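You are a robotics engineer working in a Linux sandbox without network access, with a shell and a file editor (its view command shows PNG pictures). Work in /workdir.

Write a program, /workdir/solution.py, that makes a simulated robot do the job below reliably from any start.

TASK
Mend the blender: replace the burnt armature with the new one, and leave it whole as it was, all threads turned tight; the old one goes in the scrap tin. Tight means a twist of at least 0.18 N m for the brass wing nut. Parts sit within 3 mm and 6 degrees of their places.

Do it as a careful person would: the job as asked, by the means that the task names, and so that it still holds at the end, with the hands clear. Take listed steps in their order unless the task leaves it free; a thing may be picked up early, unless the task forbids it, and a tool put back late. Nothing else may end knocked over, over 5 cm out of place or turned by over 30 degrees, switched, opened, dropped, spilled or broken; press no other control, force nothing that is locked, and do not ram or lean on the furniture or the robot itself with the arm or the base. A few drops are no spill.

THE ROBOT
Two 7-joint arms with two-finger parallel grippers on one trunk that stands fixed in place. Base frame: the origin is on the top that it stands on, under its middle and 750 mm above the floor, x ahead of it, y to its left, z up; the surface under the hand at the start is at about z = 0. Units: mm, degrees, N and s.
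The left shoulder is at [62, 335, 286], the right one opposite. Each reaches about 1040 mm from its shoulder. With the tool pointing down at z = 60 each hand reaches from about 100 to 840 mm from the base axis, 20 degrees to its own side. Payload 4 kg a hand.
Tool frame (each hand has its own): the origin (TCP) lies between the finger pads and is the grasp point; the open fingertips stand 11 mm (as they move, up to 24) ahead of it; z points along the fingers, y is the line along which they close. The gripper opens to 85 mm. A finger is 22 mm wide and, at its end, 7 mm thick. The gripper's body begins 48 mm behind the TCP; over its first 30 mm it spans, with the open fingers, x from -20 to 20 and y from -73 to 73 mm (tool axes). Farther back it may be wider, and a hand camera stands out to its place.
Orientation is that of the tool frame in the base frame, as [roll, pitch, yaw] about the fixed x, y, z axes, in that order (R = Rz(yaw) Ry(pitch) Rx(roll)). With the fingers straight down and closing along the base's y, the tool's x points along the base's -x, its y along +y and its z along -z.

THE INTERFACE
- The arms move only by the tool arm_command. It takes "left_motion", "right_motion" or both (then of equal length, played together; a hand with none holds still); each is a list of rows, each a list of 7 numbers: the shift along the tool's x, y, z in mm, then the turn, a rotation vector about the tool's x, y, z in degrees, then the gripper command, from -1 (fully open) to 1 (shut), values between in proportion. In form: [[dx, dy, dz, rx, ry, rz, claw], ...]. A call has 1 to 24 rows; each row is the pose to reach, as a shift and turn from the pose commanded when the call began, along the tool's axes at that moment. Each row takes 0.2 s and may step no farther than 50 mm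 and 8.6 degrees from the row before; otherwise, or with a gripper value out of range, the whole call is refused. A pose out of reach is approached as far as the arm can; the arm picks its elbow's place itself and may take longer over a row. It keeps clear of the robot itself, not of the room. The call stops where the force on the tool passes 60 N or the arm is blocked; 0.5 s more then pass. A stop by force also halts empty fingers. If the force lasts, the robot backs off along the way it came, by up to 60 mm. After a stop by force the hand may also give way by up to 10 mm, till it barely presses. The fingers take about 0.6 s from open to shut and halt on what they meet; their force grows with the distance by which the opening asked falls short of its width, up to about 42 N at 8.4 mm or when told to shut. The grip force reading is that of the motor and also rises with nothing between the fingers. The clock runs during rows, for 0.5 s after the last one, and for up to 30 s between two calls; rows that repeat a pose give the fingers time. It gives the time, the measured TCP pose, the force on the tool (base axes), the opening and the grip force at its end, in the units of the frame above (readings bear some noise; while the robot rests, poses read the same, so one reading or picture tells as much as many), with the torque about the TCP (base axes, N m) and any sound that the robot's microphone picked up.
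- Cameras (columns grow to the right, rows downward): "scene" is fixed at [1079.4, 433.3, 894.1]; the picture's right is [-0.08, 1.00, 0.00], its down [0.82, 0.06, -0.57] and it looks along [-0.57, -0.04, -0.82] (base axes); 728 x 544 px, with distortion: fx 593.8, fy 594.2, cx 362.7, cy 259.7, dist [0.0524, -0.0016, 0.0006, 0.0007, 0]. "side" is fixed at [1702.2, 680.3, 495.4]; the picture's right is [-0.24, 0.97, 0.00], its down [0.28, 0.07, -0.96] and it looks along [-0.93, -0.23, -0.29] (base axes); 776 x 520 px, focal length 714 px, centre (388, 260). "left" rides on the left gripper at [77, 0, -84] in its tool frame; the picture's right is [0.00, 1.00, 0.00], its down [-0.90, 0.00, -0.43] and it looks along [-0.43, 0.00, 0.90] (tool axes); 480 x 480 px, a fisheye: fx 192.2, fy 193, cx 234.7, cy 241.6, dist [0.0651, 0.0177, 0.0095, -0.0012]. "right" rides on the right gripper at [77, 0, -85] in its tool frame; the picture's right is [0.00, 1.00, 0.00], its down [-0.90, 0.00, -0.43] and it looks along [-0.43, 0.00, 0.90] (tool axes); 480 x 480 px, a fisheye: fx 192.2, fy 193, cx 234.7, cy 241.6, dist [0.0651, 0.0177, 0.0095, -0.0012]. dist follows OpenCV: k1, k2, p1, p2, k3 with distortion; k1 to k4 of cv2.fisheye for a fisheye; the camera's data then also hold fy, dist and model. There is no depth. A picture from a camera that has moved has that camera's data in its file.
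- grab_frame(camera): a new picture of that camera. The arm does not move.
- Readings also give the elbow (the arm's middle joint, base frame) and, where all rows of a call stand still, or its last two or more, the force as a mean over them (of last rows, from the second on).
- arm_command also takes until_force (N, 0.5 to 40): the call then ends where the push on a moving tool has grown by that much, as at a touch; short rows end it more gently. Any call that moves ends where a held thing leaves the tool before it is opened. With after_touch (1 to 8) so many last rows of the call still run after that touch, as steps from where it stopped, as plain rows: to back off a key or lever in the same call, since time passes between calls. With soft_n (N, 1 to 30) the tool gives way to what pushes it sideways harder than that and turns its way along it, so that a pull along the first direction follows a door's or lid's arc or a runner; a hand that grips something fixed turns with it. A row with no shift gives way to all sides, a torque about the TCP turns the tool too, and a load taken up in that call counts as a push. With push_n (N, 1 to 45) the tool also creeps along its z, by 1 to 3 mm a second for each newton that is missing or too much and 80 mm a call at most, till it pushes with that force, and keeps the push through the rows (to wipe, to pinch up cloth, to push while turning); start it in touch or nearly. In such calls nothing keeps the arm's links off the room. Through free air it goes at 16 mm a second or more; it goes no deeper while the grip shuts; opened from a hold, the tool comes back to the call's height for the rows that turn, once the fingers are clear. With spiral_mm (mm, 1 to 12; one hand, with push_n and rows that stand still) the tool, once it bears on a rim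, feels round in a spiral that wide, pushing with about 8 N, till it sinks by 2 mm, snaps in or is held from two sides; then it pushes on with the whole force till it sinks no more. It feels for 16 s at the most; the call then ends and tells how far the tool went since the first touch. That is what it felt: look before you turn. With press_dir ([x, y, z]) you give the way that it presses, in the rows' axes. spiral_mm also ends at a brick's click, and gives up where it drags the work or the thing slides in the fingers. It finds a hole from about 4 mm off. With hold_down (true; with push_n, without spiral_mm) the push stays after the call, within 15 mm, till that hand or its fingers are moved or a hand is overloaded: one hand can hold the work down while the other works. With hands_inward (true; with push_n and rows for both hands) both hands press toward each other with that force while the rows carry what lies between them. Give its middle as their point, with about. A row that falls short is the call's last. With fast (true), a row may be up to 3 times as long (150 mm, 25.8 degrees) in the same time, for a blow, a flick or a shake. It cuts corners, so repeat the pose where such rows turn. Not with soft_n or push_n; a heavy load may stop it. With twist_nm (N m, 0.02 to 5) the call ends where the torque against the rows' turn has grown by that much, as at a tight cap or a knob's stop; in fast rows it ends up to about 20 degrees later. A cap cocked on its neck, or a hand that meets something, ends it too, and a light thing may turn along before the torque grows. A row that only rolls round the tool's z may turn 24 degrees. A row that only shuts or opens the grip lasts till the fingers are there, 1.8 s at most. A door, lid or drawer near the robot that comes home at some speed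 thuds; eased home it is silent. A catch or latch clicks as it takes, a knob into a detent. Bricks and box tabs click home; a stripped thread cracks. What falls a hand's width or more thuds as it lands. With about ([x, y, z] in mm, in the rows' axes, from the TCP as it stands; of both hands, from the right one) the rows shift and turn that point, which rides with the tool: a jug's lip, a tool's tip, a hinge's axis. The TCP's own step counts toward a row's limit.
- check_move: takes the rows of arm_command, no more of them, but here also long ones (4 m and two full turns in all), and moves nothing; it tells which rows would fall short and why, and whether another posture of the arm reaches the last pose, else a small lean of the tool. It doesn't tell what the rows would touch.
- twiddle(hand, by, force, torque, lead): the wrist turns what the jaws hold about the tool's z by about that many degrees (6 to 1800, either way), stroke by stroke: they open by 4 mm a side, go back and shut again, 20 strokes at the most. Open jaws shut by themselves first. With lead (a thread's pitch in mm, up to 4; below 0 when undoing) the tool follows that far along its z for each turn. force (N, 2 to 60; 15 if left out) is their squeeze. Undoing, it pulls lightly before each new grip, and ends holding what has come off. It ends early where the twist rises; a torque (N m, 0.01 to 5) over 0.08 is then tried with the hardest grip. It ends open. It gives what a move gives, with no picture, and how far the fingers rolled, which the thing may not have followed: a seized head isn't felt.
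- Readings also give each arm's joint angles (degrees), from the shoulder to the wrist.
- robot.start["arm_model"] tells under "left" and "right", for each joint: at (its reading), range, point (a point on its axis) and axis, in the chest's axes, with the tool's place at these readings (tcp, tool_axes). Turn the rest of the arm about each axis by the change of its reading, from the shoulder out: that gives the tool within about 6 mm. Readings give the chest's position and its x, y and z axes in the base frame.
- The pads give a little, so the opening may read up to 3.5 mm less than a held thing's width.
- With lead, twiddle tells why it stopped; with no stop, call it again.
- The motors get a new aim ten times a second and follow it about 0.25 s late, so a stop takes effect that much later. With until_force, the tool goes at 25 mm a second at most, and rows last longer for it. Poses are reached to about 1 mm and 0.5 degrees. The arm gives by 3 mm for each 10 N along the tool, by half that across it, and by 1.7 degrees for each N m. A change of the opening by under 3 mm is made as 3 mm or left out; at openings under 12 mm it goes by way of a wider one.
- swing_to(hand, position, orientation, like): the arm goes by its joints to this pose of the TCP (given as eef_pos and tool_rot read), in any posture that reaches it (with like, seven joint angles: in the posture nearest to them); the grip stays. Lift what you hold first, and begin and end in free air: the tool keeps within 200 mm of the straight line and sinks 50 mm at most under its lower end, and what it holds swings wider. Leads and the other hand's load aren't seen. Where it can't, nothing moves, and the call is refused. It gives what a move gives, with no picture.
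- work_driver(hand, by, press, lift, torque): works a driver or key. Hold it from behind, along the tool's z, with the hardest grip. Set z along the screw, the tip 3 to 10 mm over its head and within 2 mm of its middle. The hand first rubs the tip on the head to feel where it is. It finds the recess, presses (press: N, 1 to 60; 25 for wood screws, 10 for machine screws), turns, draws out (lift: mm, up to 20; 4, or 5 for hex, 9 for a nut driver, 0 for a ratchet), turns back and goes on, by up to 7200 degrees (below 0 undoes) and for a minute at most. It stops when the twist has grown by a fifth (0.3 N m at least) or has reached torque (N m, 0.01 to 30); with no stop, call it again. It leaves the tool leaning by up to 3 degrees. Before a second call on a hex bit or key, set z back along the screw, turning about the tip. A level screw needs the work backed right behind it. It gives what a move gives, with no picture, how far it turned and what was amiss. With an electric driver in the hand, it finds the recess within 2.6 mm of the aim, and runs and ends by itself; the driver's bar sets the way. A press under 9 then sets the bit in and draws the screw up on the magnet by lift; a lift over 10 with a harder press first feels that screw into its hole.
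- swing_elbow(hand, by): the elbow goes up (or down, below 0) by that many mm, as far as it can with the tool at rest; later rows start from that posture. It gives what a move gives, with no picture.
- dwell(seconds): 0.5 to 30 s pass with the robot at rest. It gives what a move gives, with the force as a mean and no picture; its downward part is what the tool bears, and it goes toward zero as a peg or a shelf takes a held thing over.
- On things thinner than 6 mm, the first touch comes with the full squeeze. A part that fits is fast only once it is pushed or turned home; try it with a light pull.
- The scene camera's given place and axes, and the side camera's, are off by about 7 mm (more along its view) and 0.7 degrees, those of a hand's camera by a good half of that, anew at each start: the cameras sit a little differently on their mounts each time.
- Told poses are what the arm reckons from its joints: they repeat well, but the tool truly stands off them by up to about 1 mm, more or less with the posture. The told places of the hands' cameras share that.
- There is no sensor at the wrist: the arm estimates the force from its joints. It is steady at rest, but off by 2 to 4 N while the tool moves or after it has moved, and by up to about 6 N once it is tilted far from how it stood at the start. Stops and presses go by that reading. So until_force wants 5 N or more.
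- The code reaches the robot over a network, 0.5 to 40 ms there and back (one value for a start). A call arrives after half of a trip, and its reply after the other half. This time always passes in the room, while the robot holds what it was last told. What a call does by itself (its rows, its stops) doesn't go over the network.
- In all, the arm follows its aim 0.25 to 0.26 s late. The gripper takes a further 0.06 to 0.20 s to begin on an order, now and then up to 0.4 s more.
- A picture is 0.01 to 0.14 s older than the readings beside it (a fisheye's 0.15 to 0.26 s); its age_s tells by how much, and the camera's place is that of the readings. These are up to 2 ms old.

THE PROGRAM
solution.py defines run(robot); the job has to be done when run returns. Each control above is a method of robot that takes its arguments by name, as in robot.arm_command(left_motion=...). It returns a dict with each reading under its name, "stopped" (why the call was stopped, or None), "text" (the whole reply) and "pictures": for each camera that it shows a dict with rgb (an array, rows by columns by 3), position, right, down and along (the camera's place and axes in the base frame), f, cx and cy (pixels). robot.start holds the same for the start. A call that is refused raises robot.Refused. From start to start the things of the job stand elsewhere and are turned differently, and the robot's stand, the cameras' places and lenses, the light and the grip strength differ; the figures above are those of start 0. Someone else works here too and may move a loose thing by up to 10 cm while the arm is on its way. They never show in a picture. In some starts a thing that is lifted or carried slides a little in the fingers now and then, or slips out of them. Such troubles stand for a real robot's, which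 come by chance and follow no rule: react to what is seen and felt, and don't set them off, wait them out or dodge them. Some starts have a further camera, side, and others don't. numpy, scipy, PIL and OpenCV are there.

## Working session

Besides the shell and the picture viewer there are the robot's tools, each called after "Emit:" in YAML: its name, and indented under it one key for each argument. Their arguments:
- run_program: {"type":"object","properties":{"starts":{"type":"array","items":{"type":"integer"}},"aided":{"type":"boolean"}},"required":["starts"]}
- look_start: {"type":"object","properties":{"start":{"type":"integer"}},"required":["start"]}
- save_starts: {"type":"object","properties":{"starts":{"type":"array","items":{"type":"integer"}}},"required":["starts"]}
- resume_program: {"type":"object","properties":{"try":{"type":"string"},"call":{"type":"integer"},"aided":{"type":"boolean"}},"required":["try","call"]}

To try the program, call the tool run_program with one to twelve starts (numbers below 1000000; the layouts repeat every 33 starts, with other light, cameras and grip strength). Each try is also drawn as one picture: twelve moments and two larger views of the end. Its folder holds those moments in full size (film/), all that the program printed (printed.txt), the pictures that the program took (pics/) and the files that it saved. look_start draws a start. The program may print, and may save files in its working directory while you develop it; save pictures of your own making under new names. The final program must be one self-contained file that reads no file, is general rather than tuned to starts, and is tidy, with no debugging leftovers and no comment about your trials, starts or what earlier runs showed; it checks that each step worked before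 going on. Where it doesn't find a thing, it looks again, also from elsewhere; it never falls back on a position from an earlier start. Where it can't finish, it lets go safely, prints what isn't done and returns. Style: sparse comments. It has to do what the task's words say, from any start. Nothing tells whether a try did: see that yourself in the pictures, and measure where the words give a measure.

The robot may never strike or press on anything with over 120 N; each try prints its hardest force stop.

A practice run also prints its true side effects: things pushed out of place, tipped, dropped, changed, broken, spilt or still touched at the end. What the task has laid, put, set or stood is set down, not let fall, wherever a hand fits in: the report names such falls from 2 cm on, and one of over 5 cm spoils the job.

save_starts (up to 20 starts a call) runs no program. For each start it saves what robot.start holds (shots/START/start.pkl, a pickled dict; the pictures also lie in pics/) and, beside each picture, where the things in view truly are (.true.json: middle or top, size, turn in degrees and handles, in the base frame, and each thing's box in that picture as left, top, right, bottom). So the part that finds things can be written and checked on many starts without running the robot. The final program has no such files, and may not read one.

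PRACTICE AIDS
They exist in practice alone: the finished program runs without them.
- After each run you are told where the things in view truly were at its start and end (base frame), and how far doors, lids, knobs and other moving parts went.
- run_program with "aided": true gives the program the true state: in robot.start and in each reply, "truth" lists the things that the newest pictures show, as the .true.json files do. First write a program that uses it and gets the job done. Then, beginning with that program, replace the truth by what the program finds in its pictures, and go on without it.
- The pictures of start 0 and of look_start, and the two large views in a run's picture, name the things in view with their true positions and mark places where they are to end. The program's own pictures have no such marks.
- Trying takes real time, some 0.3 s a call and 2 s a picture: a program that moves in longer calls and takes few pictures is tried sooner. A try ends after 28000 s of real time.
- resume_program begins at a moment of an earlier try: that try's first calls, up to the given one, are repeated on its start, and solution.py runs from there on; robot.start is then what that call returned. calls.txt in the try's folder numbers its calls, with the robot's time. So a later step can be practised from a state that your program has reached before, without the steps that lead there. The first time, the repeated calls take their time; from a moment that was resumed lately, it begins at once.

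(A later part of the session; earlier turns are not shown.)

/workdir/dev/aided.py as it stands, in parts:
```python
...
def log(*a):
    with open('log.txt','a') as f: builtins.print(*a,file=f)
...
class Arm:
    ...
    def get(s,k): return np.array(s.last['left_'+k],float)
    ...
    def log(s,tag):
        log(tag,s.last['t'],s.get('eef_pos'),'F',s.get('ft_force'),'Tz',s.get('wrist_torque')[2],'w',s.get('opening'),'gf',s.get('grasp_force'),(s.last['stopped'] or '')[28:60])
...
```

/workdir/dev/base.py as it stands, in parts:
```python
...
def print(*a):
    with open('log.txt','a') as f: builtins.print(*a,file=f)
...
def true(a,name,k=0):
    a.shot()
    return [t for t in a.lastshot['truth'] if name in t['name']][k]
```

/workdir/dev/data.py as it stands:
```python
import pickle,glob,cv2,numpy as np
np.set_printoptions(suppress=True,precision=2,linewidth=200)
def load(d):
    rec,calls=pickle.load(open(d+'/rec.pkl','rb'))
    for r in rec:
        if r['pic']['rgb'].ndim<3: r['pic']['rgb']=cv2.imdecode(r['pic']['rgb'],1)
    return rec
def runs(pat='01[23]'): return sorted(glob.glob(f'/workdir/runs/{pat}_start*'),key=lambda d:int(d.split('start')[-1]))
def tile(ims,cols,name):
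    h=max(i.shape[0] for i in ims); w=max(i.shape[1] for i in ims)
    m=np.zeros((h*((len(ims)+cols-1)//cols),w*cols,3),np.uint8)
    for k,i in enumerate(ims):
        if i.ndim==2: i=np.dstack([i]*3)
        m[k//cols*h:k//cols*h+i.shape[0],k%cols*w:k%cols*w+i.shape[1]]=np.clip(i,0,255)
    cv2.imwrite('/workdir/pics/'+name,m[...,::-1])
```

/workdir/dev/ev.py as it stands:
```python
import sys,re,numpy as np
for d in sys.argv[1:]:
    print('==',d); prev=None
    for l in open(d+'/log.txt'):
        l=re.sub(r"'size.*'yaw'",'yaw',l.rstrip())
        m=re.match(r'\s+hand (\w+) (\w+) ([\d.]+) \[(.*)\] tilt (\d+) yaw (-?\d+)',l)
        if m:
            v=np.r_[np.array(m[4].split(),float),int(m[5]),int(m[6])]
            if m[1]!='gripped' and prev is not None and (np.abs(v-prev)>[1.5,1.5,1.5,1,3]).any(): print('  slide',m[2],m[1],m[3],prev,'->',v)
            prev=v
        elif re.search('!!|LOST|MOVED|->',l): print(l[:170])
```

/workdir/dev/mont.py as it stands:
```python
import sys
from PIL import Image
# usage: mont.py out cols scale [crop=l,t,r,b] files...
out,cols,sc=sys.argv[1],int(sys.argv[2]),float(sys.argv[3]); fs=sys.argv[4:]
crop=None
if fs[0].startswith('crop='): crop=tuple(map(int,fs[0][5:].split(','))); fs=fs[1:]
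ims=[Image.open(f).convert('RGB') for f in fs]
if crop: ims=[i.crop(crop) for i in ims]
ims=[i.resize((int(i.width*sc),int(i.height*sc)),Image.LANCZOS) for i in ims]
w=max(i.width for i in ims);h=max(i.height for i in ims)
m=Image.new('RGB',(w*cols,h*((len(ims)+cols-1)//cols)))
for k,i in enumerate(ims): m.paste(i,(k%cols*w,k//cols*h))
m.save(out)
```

View /workdir/start0/pics/000_scene.png

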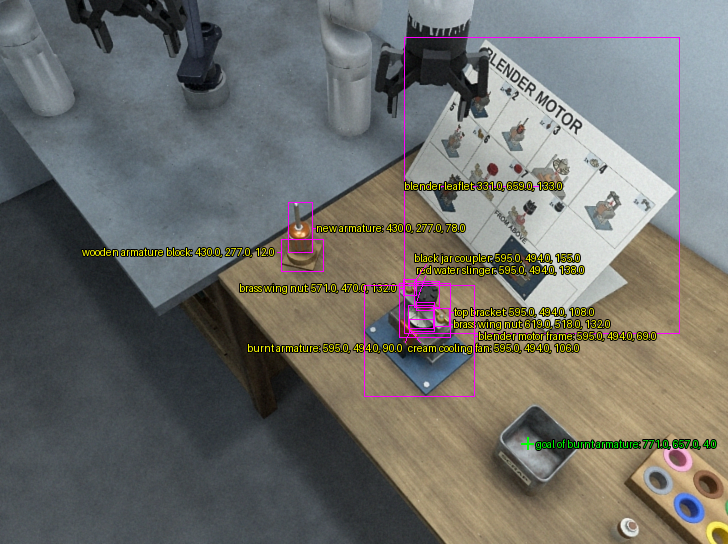

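```bash
cd /workdir/dev && python -c "
from data import *
R=load(runs()[4])
print(len(R)); print([ (i,r['tag']) for i,r in enumerate(R)])
tile([r['pic']['rgb'] for r in R if r['tag'] in ('survey','cal')][:6],3,'a.png')
for t in R[1]['truth']: print(t)
"
```

```text
93
[(0, 'survey'), (1, 'survey'), (2, 'survey'), (3, 'cal'), (4, 'cal'), (5, 'cal'), (6, 'cal'), (7, 'before coupler'), (8, 'gripped coupler'), (9, 'lifted coupler'), (10, 'low coupler'), (11, 'parked coupler'), (12, 'before slinger'), (13, 'gripped slinger'), (14, 'lifted slinger'), (15, 'low slinger'), (16, 'parked slinger'), (17, 'before nut'), (18, 'gripped nut'), (19, 'lifted nut'), (20, 'low nut'), (21, 'parked nut'), (22, 'before nut'), (23, 'gripped nut'), (24, 'lifted nut'), (25, 'low nut'), (26, 'parked nut'), (27, 'before bracket'), (28, 'gripped bracket'), (29, 'lifted bracket'), (30, 'low bracket'), (31, 'parked bracket'), (32, 'before fan'), (33, 'gripped fan'), (34, 'lifted fan'), (35, 'low fan'), (36, 'parked fan'), (37, 'before burnt'), (38, 'gripped burnt'), (39, 'lifted burnt'), (40, 'tin burnt'), (41, 'tinned'), (42, 'empty'), (43, 'seek new'), (44, 'near new'), (45, 'near new'), (46, 'gripped new'), (47, 'raised new'), (48, 'over new'), (49, 'after new'), (50, 'seek fan'), (51, 'near fan'), (52, 'gripped fan'), (53, 'raised fan'), (54, 'over fan'), (55, 'on fan'), (56, 'after fan'), (57, 'seek bracket'), (58, 'near bracket'), (59, 'gripped bracket'), (60, 'raised bracket'), (61, 'over bracket'), (62, 'on bracket'), (63, 'after bracket'), (64, 'seek nut'), (65, 'near nut'), (66, 'gripped nut'), (67, 'raised nut'), (68, 'over nut'), (69, 'on nut'), (70, 'after nut'), (71, 'seek nut'), (72, 'near nut'), (73, 'gripped nut'), (74, 'raised nut'), (75, 'over nut'), (76, 'on nut'), (77, 'after nut'),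 (78, 'seek slinger'), (79, 'near slinger'), (80, 'gripped slinger'), (81, 'raised slinger'), (82, 'over slinger'), (83, 'on slinger'), (84, 'after slinger'), (85, 'seek coupler'), (86, 'near coupler'), (87, 'gripped coupler'), (88, 'raised coupler'), (89, 'over coupler'), (90, 'on coupler'), (91, 'after coupler'), (92, 'end')]
{'name': 'new armature', 'centre': [455.0, 280.0, 78.0], 'size': [41.0, 41.0, 136.0], 'yaw': 85.0, 'tilt': 0, 'foot_top_z': [10.0, 146.0]}
{'name': 'cream cooling fan', 'centre': [595.0, 494.0, 106.0], 'size': [47.0, 47.0, 19.0], 'yaw': 45.0, 'tilt': 0, 'foot_top_z': [96.0, 115.0]}
{'name': 'top bracket', 'centre': [595.0, 494.0, 108.0], 'size': [86.0, 26.0, 49.0], 'yaw': 45.0, 'tilt': 0, 'foot_top_z': [84.0, 133.0]}
{'name': 'red water slinger', 'centre': [595.0, 494.0, 138.0], 'size': [28.0, 28.0, 10.0], 'yaw': 45.0, 'tilt': 0, 'foot_top_z': [133.0, 143.0]}
{'name': 'black jar coupler', 'centre': [595.0, 494.0, 155.0], 'size': [33.0, 33.0, 24.0], 'yaw': 45.0, 'tilt': 0, 'foot_top_z': [143.0, 167.0]}
{'name': 'brass wing nut', 'centre': [571.0, 470.0, 132.0], 'size': [29.0, 14.0, 16.0], 'yaw': 45.0, 'tilt': 0, 'foot_top_z': [124.0, 139.0]}
{'name': 'brass wing nut', 'centre': [619.0, 518.0, 132.0], 'size': [29.0, 14.0, 16.0], 'yaw': 45.0, 'tilt': 0, 'foot_top_z': [124.0, 139.0]}
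{'name': 'burnt armature', 'centre': [595.0, 494.0, 90.0], 'size': [41.0, 41.0, 136.0], 'yaw': 45.0, 'tilt': 0, 'foot_top_z': [22.0, 158.0]}
{'name': 'mixer tray', 'top': [771.0, 657.0, 4.0], 'size': [76.0, 76.0], 'yaw': 45.0}
{'name': 'blender motor frame', 'centre': [595.0, 494.0, 69.0], 'size': [150.0, 110.0, 137.0], 'yaw': 45.0, 'tilt': 0, 'foot_top_z': [0.0, 137.0]}
{'name': 'blender leaflet', 'centre': [525.0, 721.0, 133.0], 'size': [420.0, 193.0, 265.0], 'yaw': 37.0, 'tilt': 0, 'foot_top_z': [0.0, 265.0]}
{'name': 'scrap tin', 'centre': [771.0, 657.0, 40.0], 'size': [82.0, 82.0, 80.0], 'yaw': 45.0, 'tilt': 0, 'foot_top_z': [0.0, 80.0]}
{'name': 'wooden armature block', 'centre': [455.0, 280.0, 12.0], 'size': [60.0, 60.0, 24.0], 'yaw': 85.0, 'tilt': 0, 'foot_top_z': [0.0, 24.0]}
```

View /workdir/pics/a.png

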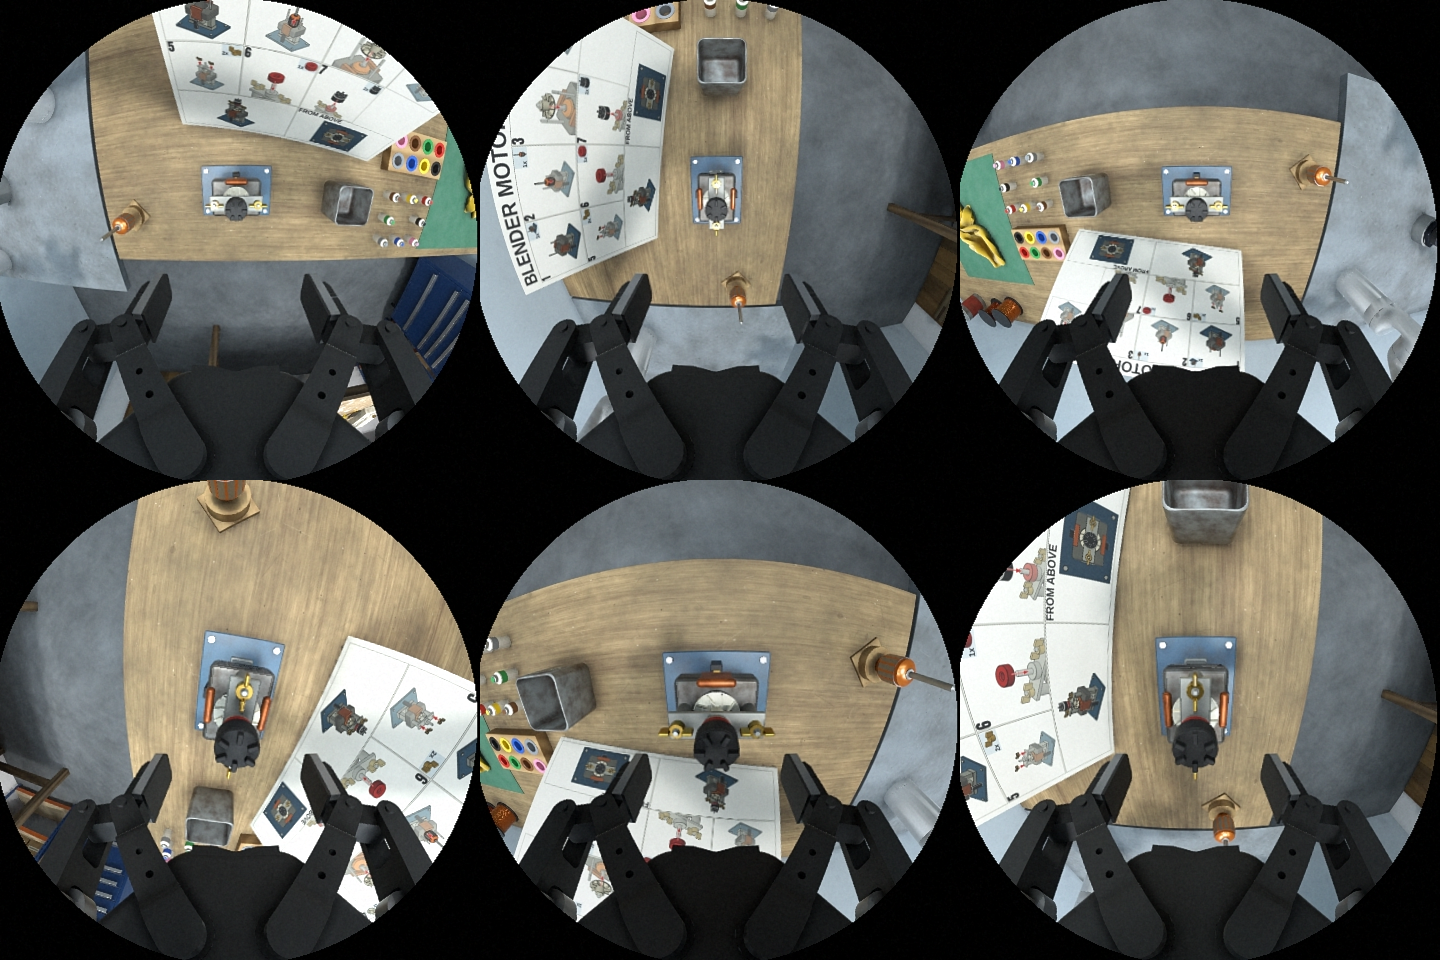

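```bash
cd /workdir/dev && python -c "
from data import *
R=load(runs()[4])
ims=[]
for n,i0 in (('fan',50),('bracket',57),('nut',64),('slinger',78),('coupler',85)):
    for i in range(i0,i0+7): ims.append(R[i]['pic']['rgb'][150:370,125:345])
tile(ims,7,'a.png')
"; python ev.py ../runs/01[23]* | grep -i moved
```

```text
MOVED nut [681.3 424.7   0. ] {'name': 'brass wing nut', 'centre': [697.0, 398.0, 8.0], yaw: 51.0, 'tilt': 0, 'foot_top_z': [0.0, 16.0]}
MOVED late nut [712. 454.   0.] {'name': 'brass wing nut', 'centre': [703.0, 381.0, 8.0], yaw: 34.0, 'tilt': 0, 'foot_top_z': [0.0, 16.0]}
```

View /workdir/pics/a.png

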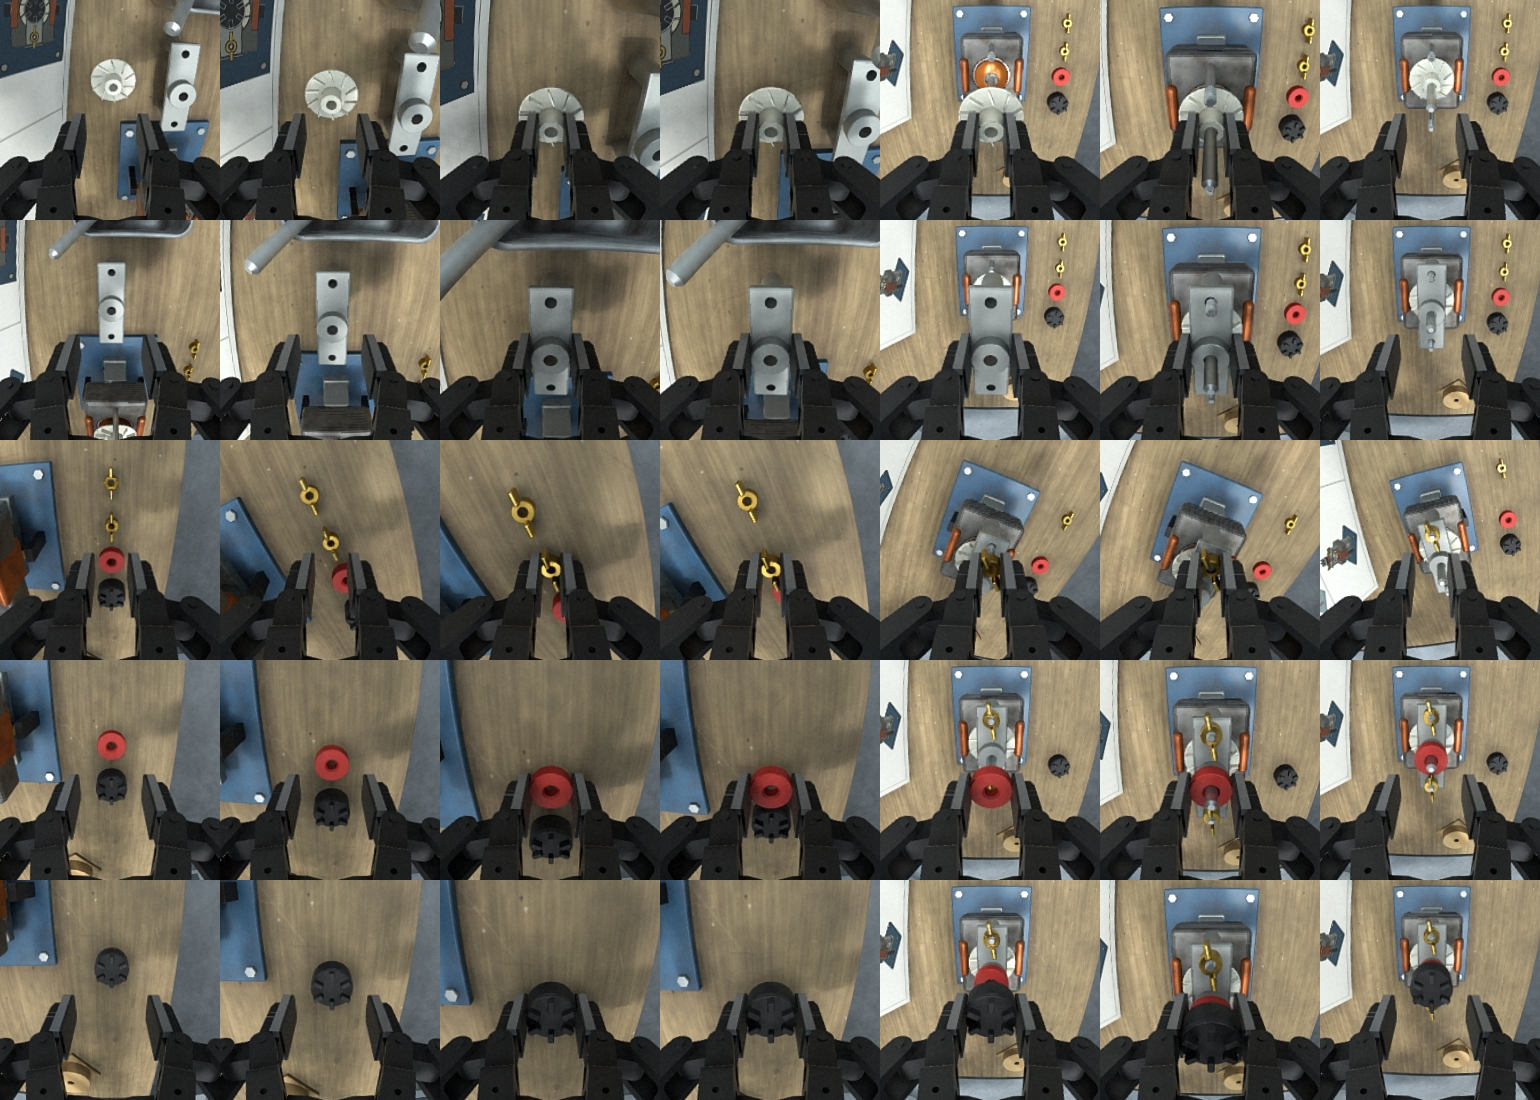

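Emit:
save_starts:
  starts: [200,201,202,203,204,205,206,207,208,209,210,211,212,213,214,215,216,217,218,219]

```text
shots/200: start.pkl, pics/000_scene.true.json, pics/000_right.true.json, pics/000_left.true.json, pics/000_side.true.json
shots/201: start.pkl, pics/000_scene.true.json, pics/000_right.true.json, pics/000_left.true.json, pics/000_side.true.json
shots/202: start.pkl, pics/000_scene.true.json, pics/000_right.true.json, pics/000_left.true.json, pics/000_side.true.json
shots/203: start.pkl, pics/000_scene.true.json, pics/000_right.true.json, pics/000_left.true.json, pics/000_side.true.json
shots/204: start.pkl, pics/000_scene.true.json, pics/000_right.true.json, pics/000_left.true.json, pics/000_side.true.json
shots/205: start.pkl, pics/000_scene.true.json, pics/000_right.true.json, pics/000_left.true.json, pics/000_side.true.json
shots/206: start.pkl, pics/000_scene.true.json, pics/000_right.true.json, pics/000_left.true.json, pics/000_side.true.json
shots/207: start.pkl, pics/000_scene.true.json, pics/000_right.true.json, pics/000_left.true.json, pics/000_side.true.json
shots/208: start.pkl, pics/000_scene.true.json, pics/000_right.true.json, pics/000_left.true.json, pics/000_side.true.json
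shots/209: start.pkl, pics/000_scene.true.json, pics/000_right.true.json, pics/000_left.true.json, pics/000_side.true.json
shots/210: start.pkl, pics/000_scene.true.json, pics/000_right.true.json, pics/000_left.true.json, pics/000_side.true.json
shots/211: start.pkl, pics/000_scene.true.json, pics/000_right.true.json, pics/000_left.true.json, pics/000_side.true.json
shots/212: start.pkl, pics/000_scene.true.json, pics/000_right.true.json, pics/000_left.true.json, pics/000_side.true.json
shots/213: start.pkl, pics/000_scene.true.json, pics/000_right.true.json, pics/000_left.true.json, pics/000_side.true.json
shots/214: start.pkl, pics/000_scene.true.json, pics/000_right.true.json, pics/000_left.true.json, pics/000_side.true.json
shots/215: start.pkl, pics/000_scene.true.json, pics/000_right.true.json, pics/000_left.true.json, pics/000_side.true.json
shots/216: start.pkl, pics/000_scene.true.json, pics/000_right.true.json, pics/000_left.true.json, pics/000_side.true.json
shots/217: start.pkl, pics/000_scene.true.json, pics/000_right.true.json, pics/000_left.true.json, pics/000_side.true.json
shots/218: start.pkl, pics/000_scene.true.json, pics/000_right.true.json, pics/000_left.true.json, pics/000_side.true.json
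shots/219: start.pkl, pics/000_scene.true.json, pics/000_right.true.json, pics/000_left.true.json, pics/000_side.true.json
```

```bash
cd /workdir/dev && python mont.py ../pics/a.png 5 0.42 ../shots/2[01][0-9]/pics/000_scene.png; python -c "
import json,glob,pickle
for s in range(200,220):
    t=json.load(open(f'/workdir/shots/{s}/pics/000_scene.true.json'))
    t=t if isinstance(t,list) else t.get('things',t)
    st=pickle.load(open(f'/workdir/shots/{s}/start.pkl','rb'))
    print(s,[(x['name'][:5],x['centre'][:2],x['yaw']) for x in t if x['name'] in ('blender motor frame','scrap tin','new armature')],st['left_eef_pos'],st['right_eef_pos'])
"
```

```text
200 [('new a', [550.0, 286.0], 78.0), ('blend', [595.0, 494.0], 45.0)] [350.4, 474.3, 378.6] [369.8, 69.0, 319.4]
201 [('new a', [417.0, 331.0], 9.0), ('blend', [595.0, 494.0], 45.0), ('scrap', [771.0, 657.0], 45.0)] [472.8, 538.5, 316.6] [375.9, 19.3, 318.5]
202 [('new a', [455.0, 280.0], 85.0), ('blend', [595.0, 494.0], 45.0)] [427.6, 458.9, 404.5] [375.4, 23.0, 319.0]
203 [('new a', [370.0, 333.0], 63.0), ('blend', [595.0, 494.0], 45.0)] [428.4, 457.7, 370.6] [376.3, 9.1, 378.5]
204 [('new a', [464.0, 343.0], 74.0), ('blend', [595.0, 494.0], 45.0)] [428.0, 442.4, 372.7] [374.8, 30.5, 326.5]
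205 [('new a', [428.0, 310.0], 58.0), ('blend', [595.0, 494.0], 45.0)] [424.9, 559.8, 327.4] [374.4, 34.3, 318.8]
206 [('new a', [409.0, 376.0], 58.0), ('blend', [595.0, 494.0], 45.0)] [425.4, 461.1, 390.1] [374.8, 36.3, 330.1]
207 [('new a', [459.0, 257.0], 31.0), ('blend', [595.0, 494.0], 45.0)] [394.5, 440.7, 320.5] [369.2, 70.1, 389.7]
208 [('new a', [471.0, 243.0], 60.0), ('blend', [595.0, 494.0], 45.0)] [431.7, 454.9, 368.8] [459.8, 13.5, 364.8]
209 [('new a', [414.0, 367.0], 25.0), ('blend', [595.0, 494.0], 45.0)] [396.0, 485.9, 347.6] [375.3, 12.7, 367.9]
210 [('new a', [425.0, 360.0], 69.0), ('blend', [595.0, 494.0], 45.0)] [432.0, 454.7, 332.8] [368.7, 73.8, 398.3]
211 [('new a', [464.0, 254.0], 15.0), ('blend', [595.0, 494.0], 45.0)] [395.1, 487.3, 409.8] [376.4, 6.3, 294.0]
212 [('new a', [410.0, 353.0], 47.0), ('blend', [595.0, 494.0], 45.0)] [396.0, 486.2, 358.1] [374.8, 34.9, 294.3]
213 [('new a', [400.0, 338.0], 79.0), ('blend', [595.0, 494.0], 45.0)] [390.0, 492.5, 352.1] [373.5, 43.9, 360.8]
214 [('new a', [471.0, 243.0], 60.0), ('blend', [595.0, 494.0], 45.0)] [364.2, 549.8, 372.1] [376.5, 1.4, 293.9]
215 [('new a', [563.0, 306.0], 29.0), ('blend', [595.0, 494.0], 45.0)] [408.0, 495.3, 413.9] [375.3, 25.8, 353.5]
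216 [('new a', [508.0, 256.0], 36.0), ('blend', [595.0, 494.0], 45.0)] [417.2, 468.6, 413.6] [372.8, 51.1, 377.2]
217 [('new a', [438.0, 292.0], 15.0), ('blend', [595.0, 494.0], 45.0)] [381.2, 437.2, 332.3] [371.9, 57.1, 294.0]
218 [('new a', [518.0, 237.0], 41.0), ('blend', [595.0, 494.0], 45.0)] [376.4, 550.3, 387.9] [376.1, 2.9, 324.1]
219 [('new a', [408.0, 347.0], 72.0), ('blend', [595.0, 494.0], 45.0)] [386.4, 470.5, 335.0] [375.4, 16.9, 293.6]
```

View /workdir/pics/a.png

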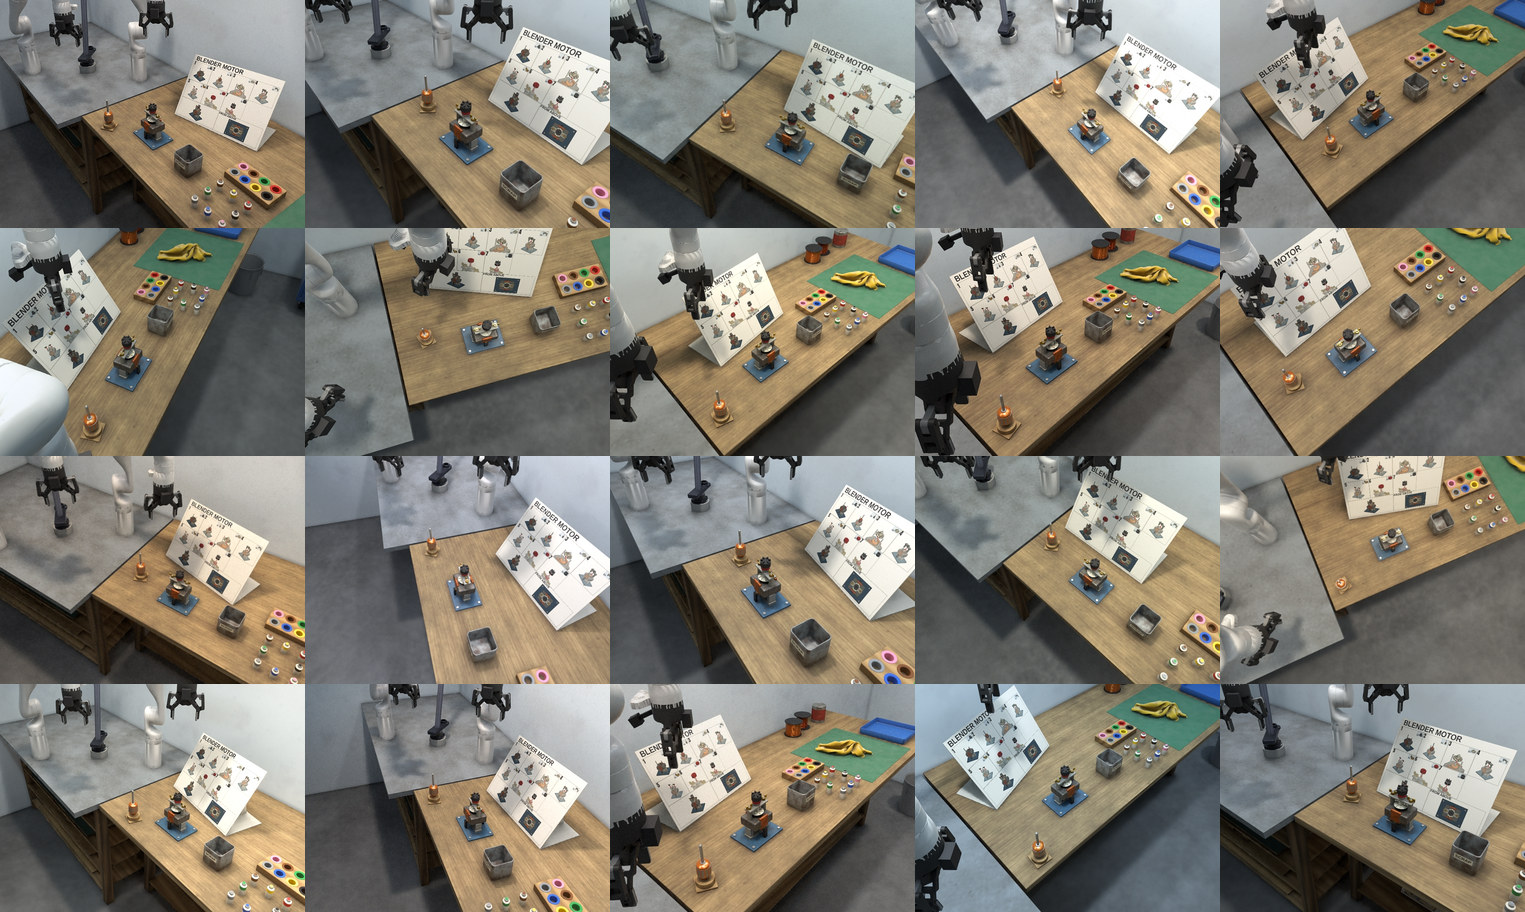

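```bash
cd /workdir/dev && python -c "
from data import *
ims=[]
for d in runs()[3:6]:
    R=load(d)
    for i in (3,4,5,17): ims.append(cv2.resize(R[i]['pic']['rgb'][180:300,170:300],None,fx=3,fy=3,interpolation=cv2.INTER_CUBIC))
tile(ims,4,'a.png')
"
```

```text
(no output)
```

View /workdir/pics/a.png

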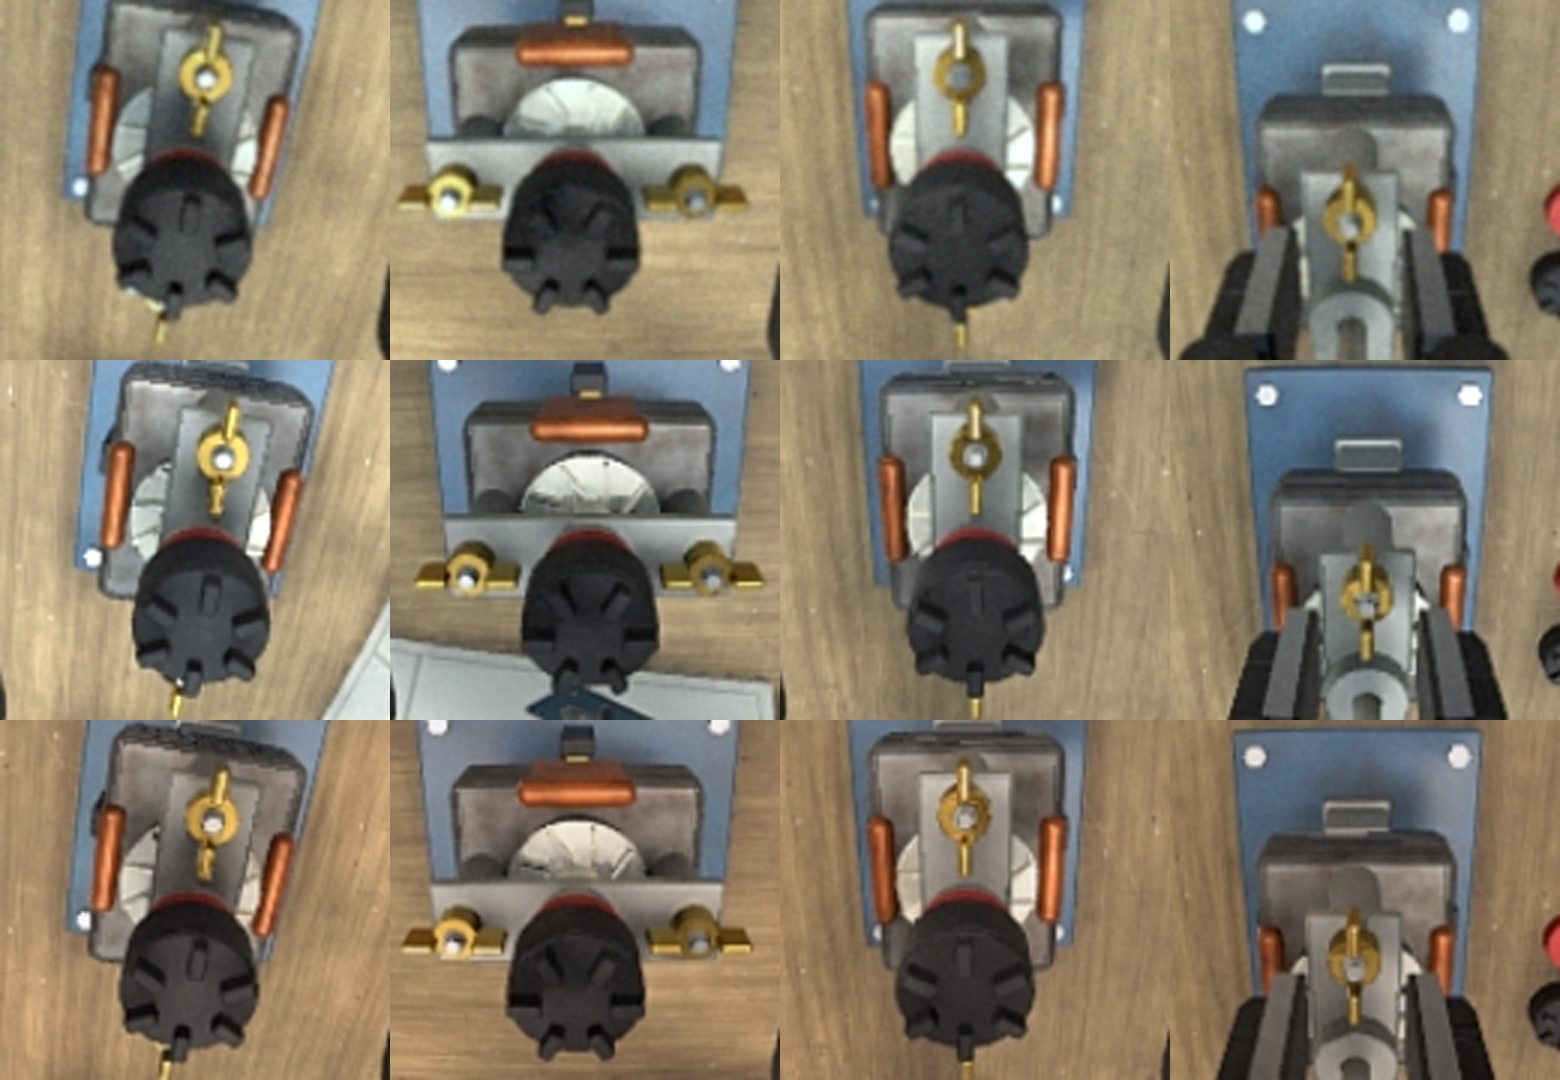

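```bash
cd /workdir/dev && cat > t2.py <<'E'
from data import *
def wood(rgb):
    l=np.log(cv2.resize(rgb,None,fx=.25,fy=.25,interpolation=cv2.INTER_AREA).reshape(-1,3)+6.); l=l[l.mean(1)>3.8]
    warm=l[:,0]-l[:,2]; cut=np.percentile(warm,[20,95]).mean()
    for _ in range(5): cut=(np.median(warm[warm>cut])+np.median(warm[warm<=cut]))/2
    w=l[warm>cut]; return np.array([np.median(w[:,0]-w[:,1]),np.median(w[:,1]-w[:,2]),np.median(w.mean(1)),np.median(warm[warm<=cut]),len(w)/len(l)])
for s in list(range(0,33,3))+list(range(200,220)):
    st=pickle.load(open(f'../shots/{s}/start.pkl','rb'))
    print(s,wood(st['pictures']['scene']['rgb']),wood(st['pictures']['left']['rgb']))
for d in runs()[3:5]:
    R=load(d)
    for r in R[::8]: print(r['tag'],wood(r['pic']['rgb']),r['pic']['rgb'][420:450,215:255].mean((0,1)))
E
python t2.py
```

```text
0 [ 0.11  0.24  4.88 -0.14  0.3 ] [ 0.03  0.26  4.92 -0.15  0.3 ]
3 [0.2  0.32 5.01 0.04 0.31] [ 0.09  0.25  5.05 -0.14  0.29]
6 [ 0.16  0.28  5.11 -0.03  0.25] [ 0.16  0.28  4.94 -0.02  0.3 ]
9 [ 0.16  0.3   4.79 -0.04  0.25] [ 0.13  0.28  4.99 -0.05  0.29]
12 [0.25 0.37 4.92 0.16 0.31] [ 0.15  0.3   4.82 -0.02  0.28]
15 [0.18 0.31 4.83 0.03 0.34] [ 0.15  0.29  4.94 -0.02  0.23]
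18 [0.17 0.3  4.72 0.   0.32] [ 0.15  0.28  4.84 -0.05  0.26]
21 [0.18 0.31 4.9  0.03 0.31] [0.17 0.3  4.57 0.   0.33]
24 [ 0.13  0.32  4.93 -0.03  0.27] [ 0.15  0.32  4.81 -0.02  0.35]
27 [ 0.17  0.29  4.97 -0.01  0.29] [ 0.15  0.27  4.9  -0.04  0.25]
30 [0.17 0.31 5.02 0.01 0.21] [0.19 0.28 4.92 0.   0.36]
200 [ 0.18  0.3   4.84 -0.02  0.28] [ 0.14  0.25  4.92 -0.08  0.31]
201 [ 0.15  0.27  4.91 -0.05  0.33] [0.17 0.28 4.95 0.01 0.4 ]
202 [ 0.12  0.3   4.84 -0.06  0.29] [0.15 0.38 4.89 0.07 0.31]
203 [ 0.15  0.27  5.15 -0.03  0.27] [0.18 0.29 5.04 0.02 0.3 ]
204 [0.17 0.3  4.81 0.01 0.3 ] [ 0.16  0.28  4.95 -0.02  0.27]
205 [ 0.13  0.28  4.77 -0.06  0.29] [0.16 0.31 4.86 0.   0.33]
206 [ 0.15  0.3   4.82 -0.01  0.33] [ 0.07  0.25  4.84 -0.15  0.31]
207 [0.17 0.33 4.92 0.03 0.32] [0.16 0.32 4.73 0.01 0.36]
208 [0.18 0.3  4.84 0.04 0.37] [ 0.16  0.29  4.84 -0.01  0.37]
209 [ 0.16  0.29  4.88 -0.01  0.4 ] [ 0.18  0.27  4.87 -0.01  0.31]
210 [0.22 0.35 4.93 0.07 0.28] [0.22 0.31 4.91 0.07 0.31]
211 [ 0.15  0.24  5.04 -0.06  0.27] [ 0.11  0.22  5.   -0.12  0.29]
212 [ 0.14  0.26  4.99 -0.07  0.32] [ 0.04  0.21  4.97 -0.2   0.31]
213 [ 0.14  0.3   4.97 -0.02  0.31] [ 0.12  0.28  4.8  -0.07  0.27]
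214 [0.19 0.33 4.87 0.07 0.25] [0.2  0.3  4.79 0.02 0.35]
215 [0.17 0.31 5.09 0.   0.27] [0.19 0.31 5.06 0.05 0.25]
216 [ 0.18  0.29  5.   -0.01  0.24] [ 0.14  0.25  5.07 -0.07  0.25]
217 [0.18 0.3  4.95 0.01 0.36] [0.17 0.31 4.97 0.02 0.33]
218 [ 0.06  0.21  4.93 -0.2   0.33] [ 0.11  0.24  4.88 -0.12  0.29]
219 [ 0.14  0.26  4.86 -0.09  0.31] [0.17 0.3  4.88 0.   0.33]
survey [ 0.09  0.25  5.01 -0.12  0.37] [31.56 34.73 35.32]
gripped coupler [ 0.09  0.25  5.   -0.11  0.49] [21.24 22.42 21.26]
parked slinger [ 0.09  0.24  4.92 -0.13  0.51] [21.25 21.67 19.78]
lifted nut [ 0.1   0.26  5.01 -0.06  0.48] [26.39 27.57 26.6 ]
before fan [ 0.09  0.25  5.02 -0.1   0.44] [23.08 24.72 24.15]
tin burnt [ 0.1   0.25  5.04 -0.1   0.44] [33.13 36.94 38.15]
over new [ 0.1   0.25  5.03 -0.1   0.41] [22.41 24.28 23.97]
after fan [ 0.09  0.25  5.1  -0.08  0.42] [25.42 27.27 26.55]
seek nut [ 0.09  0.25  4.89 -0.12  0.5 ] [17.16 17.83 16.4 ]
near nut [ 0.09  0.25  4.94 -0.13  0.54] [14.72 15.67 14.58]
gripped slinger [ 0.09  0.24  4.85 -0.14  0.55] [18.22 18.47 16.39]
raised coupler [ 0.09  0.24  4.88 -0.13  0.52] [18.78 19.29 17.79]
survey [ 0.1   0.22  5.01 -0.11  0.29] [35.37 38.66 40.04]
gripped coupler [ 0.1   0.23  4.96 -0.06  0.38] [24.73 26.14 25.89]
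parked slinger [ 0.1   0.22  4.88 -0.12  0.52] [23.34 24.33 23.55]
lifted nut [ 0.1   0.23  5.06 -0.06  0.36] [31.78 33.64 33.7 ]
before fan [ 0.1   0.23  4.98 -0.06  0.33] [26.72 28.49 28.43]
tin burnt [ 0.1   0.22  5.06 -0.1   0.33] [37.69 42.59 45.26]
over new [ 0.1   0.23  5.   -0.08  0.31] [23.52 25.44 25.78]
after fan [ 0.1   0.23  5.   -0.06  0.32] [27.51 29.09 29.07]
seek nut [ 0.1   0.23  4.85 -0.11  0.46] [20.01 20.86 20.48]
near nut [ 0.1   0.23  4.9  -0.12  0.5 ] [18.56 19.45 19.01]
gripped slinger [ 0.09  0.21  4.77 -0.12  0.56] [20.06 20.1  18.81]
raised coupler [ 0.09  0.22  4.87 -0.12  0.54] [23.24 23.99 23.12]
```

```bash
cd /workdir/dev && python -c "
from data import *
ims=[]
R=load(runs()[4])
for i,(x,y) in ((51,(235,245)),(52,(235,262)),(58,(235,248)),(51,(318,255)),(65,(222,230)),(66,(220,245)),(79,(235,275)),(86,(235,255)),(43,(235,235)),(44,(235,245)),(46,(235,255)),(41,(235,235))):
    ims.append(cv2.resize(R[i]['pic']['rgb'][y-60:y+60,x-60:x+60],None,fx=3,fy=3,interpolation=cv2.INTER_CUBIC))
tile(ims,4,'a.png')
"
```

```text
(no output)
```

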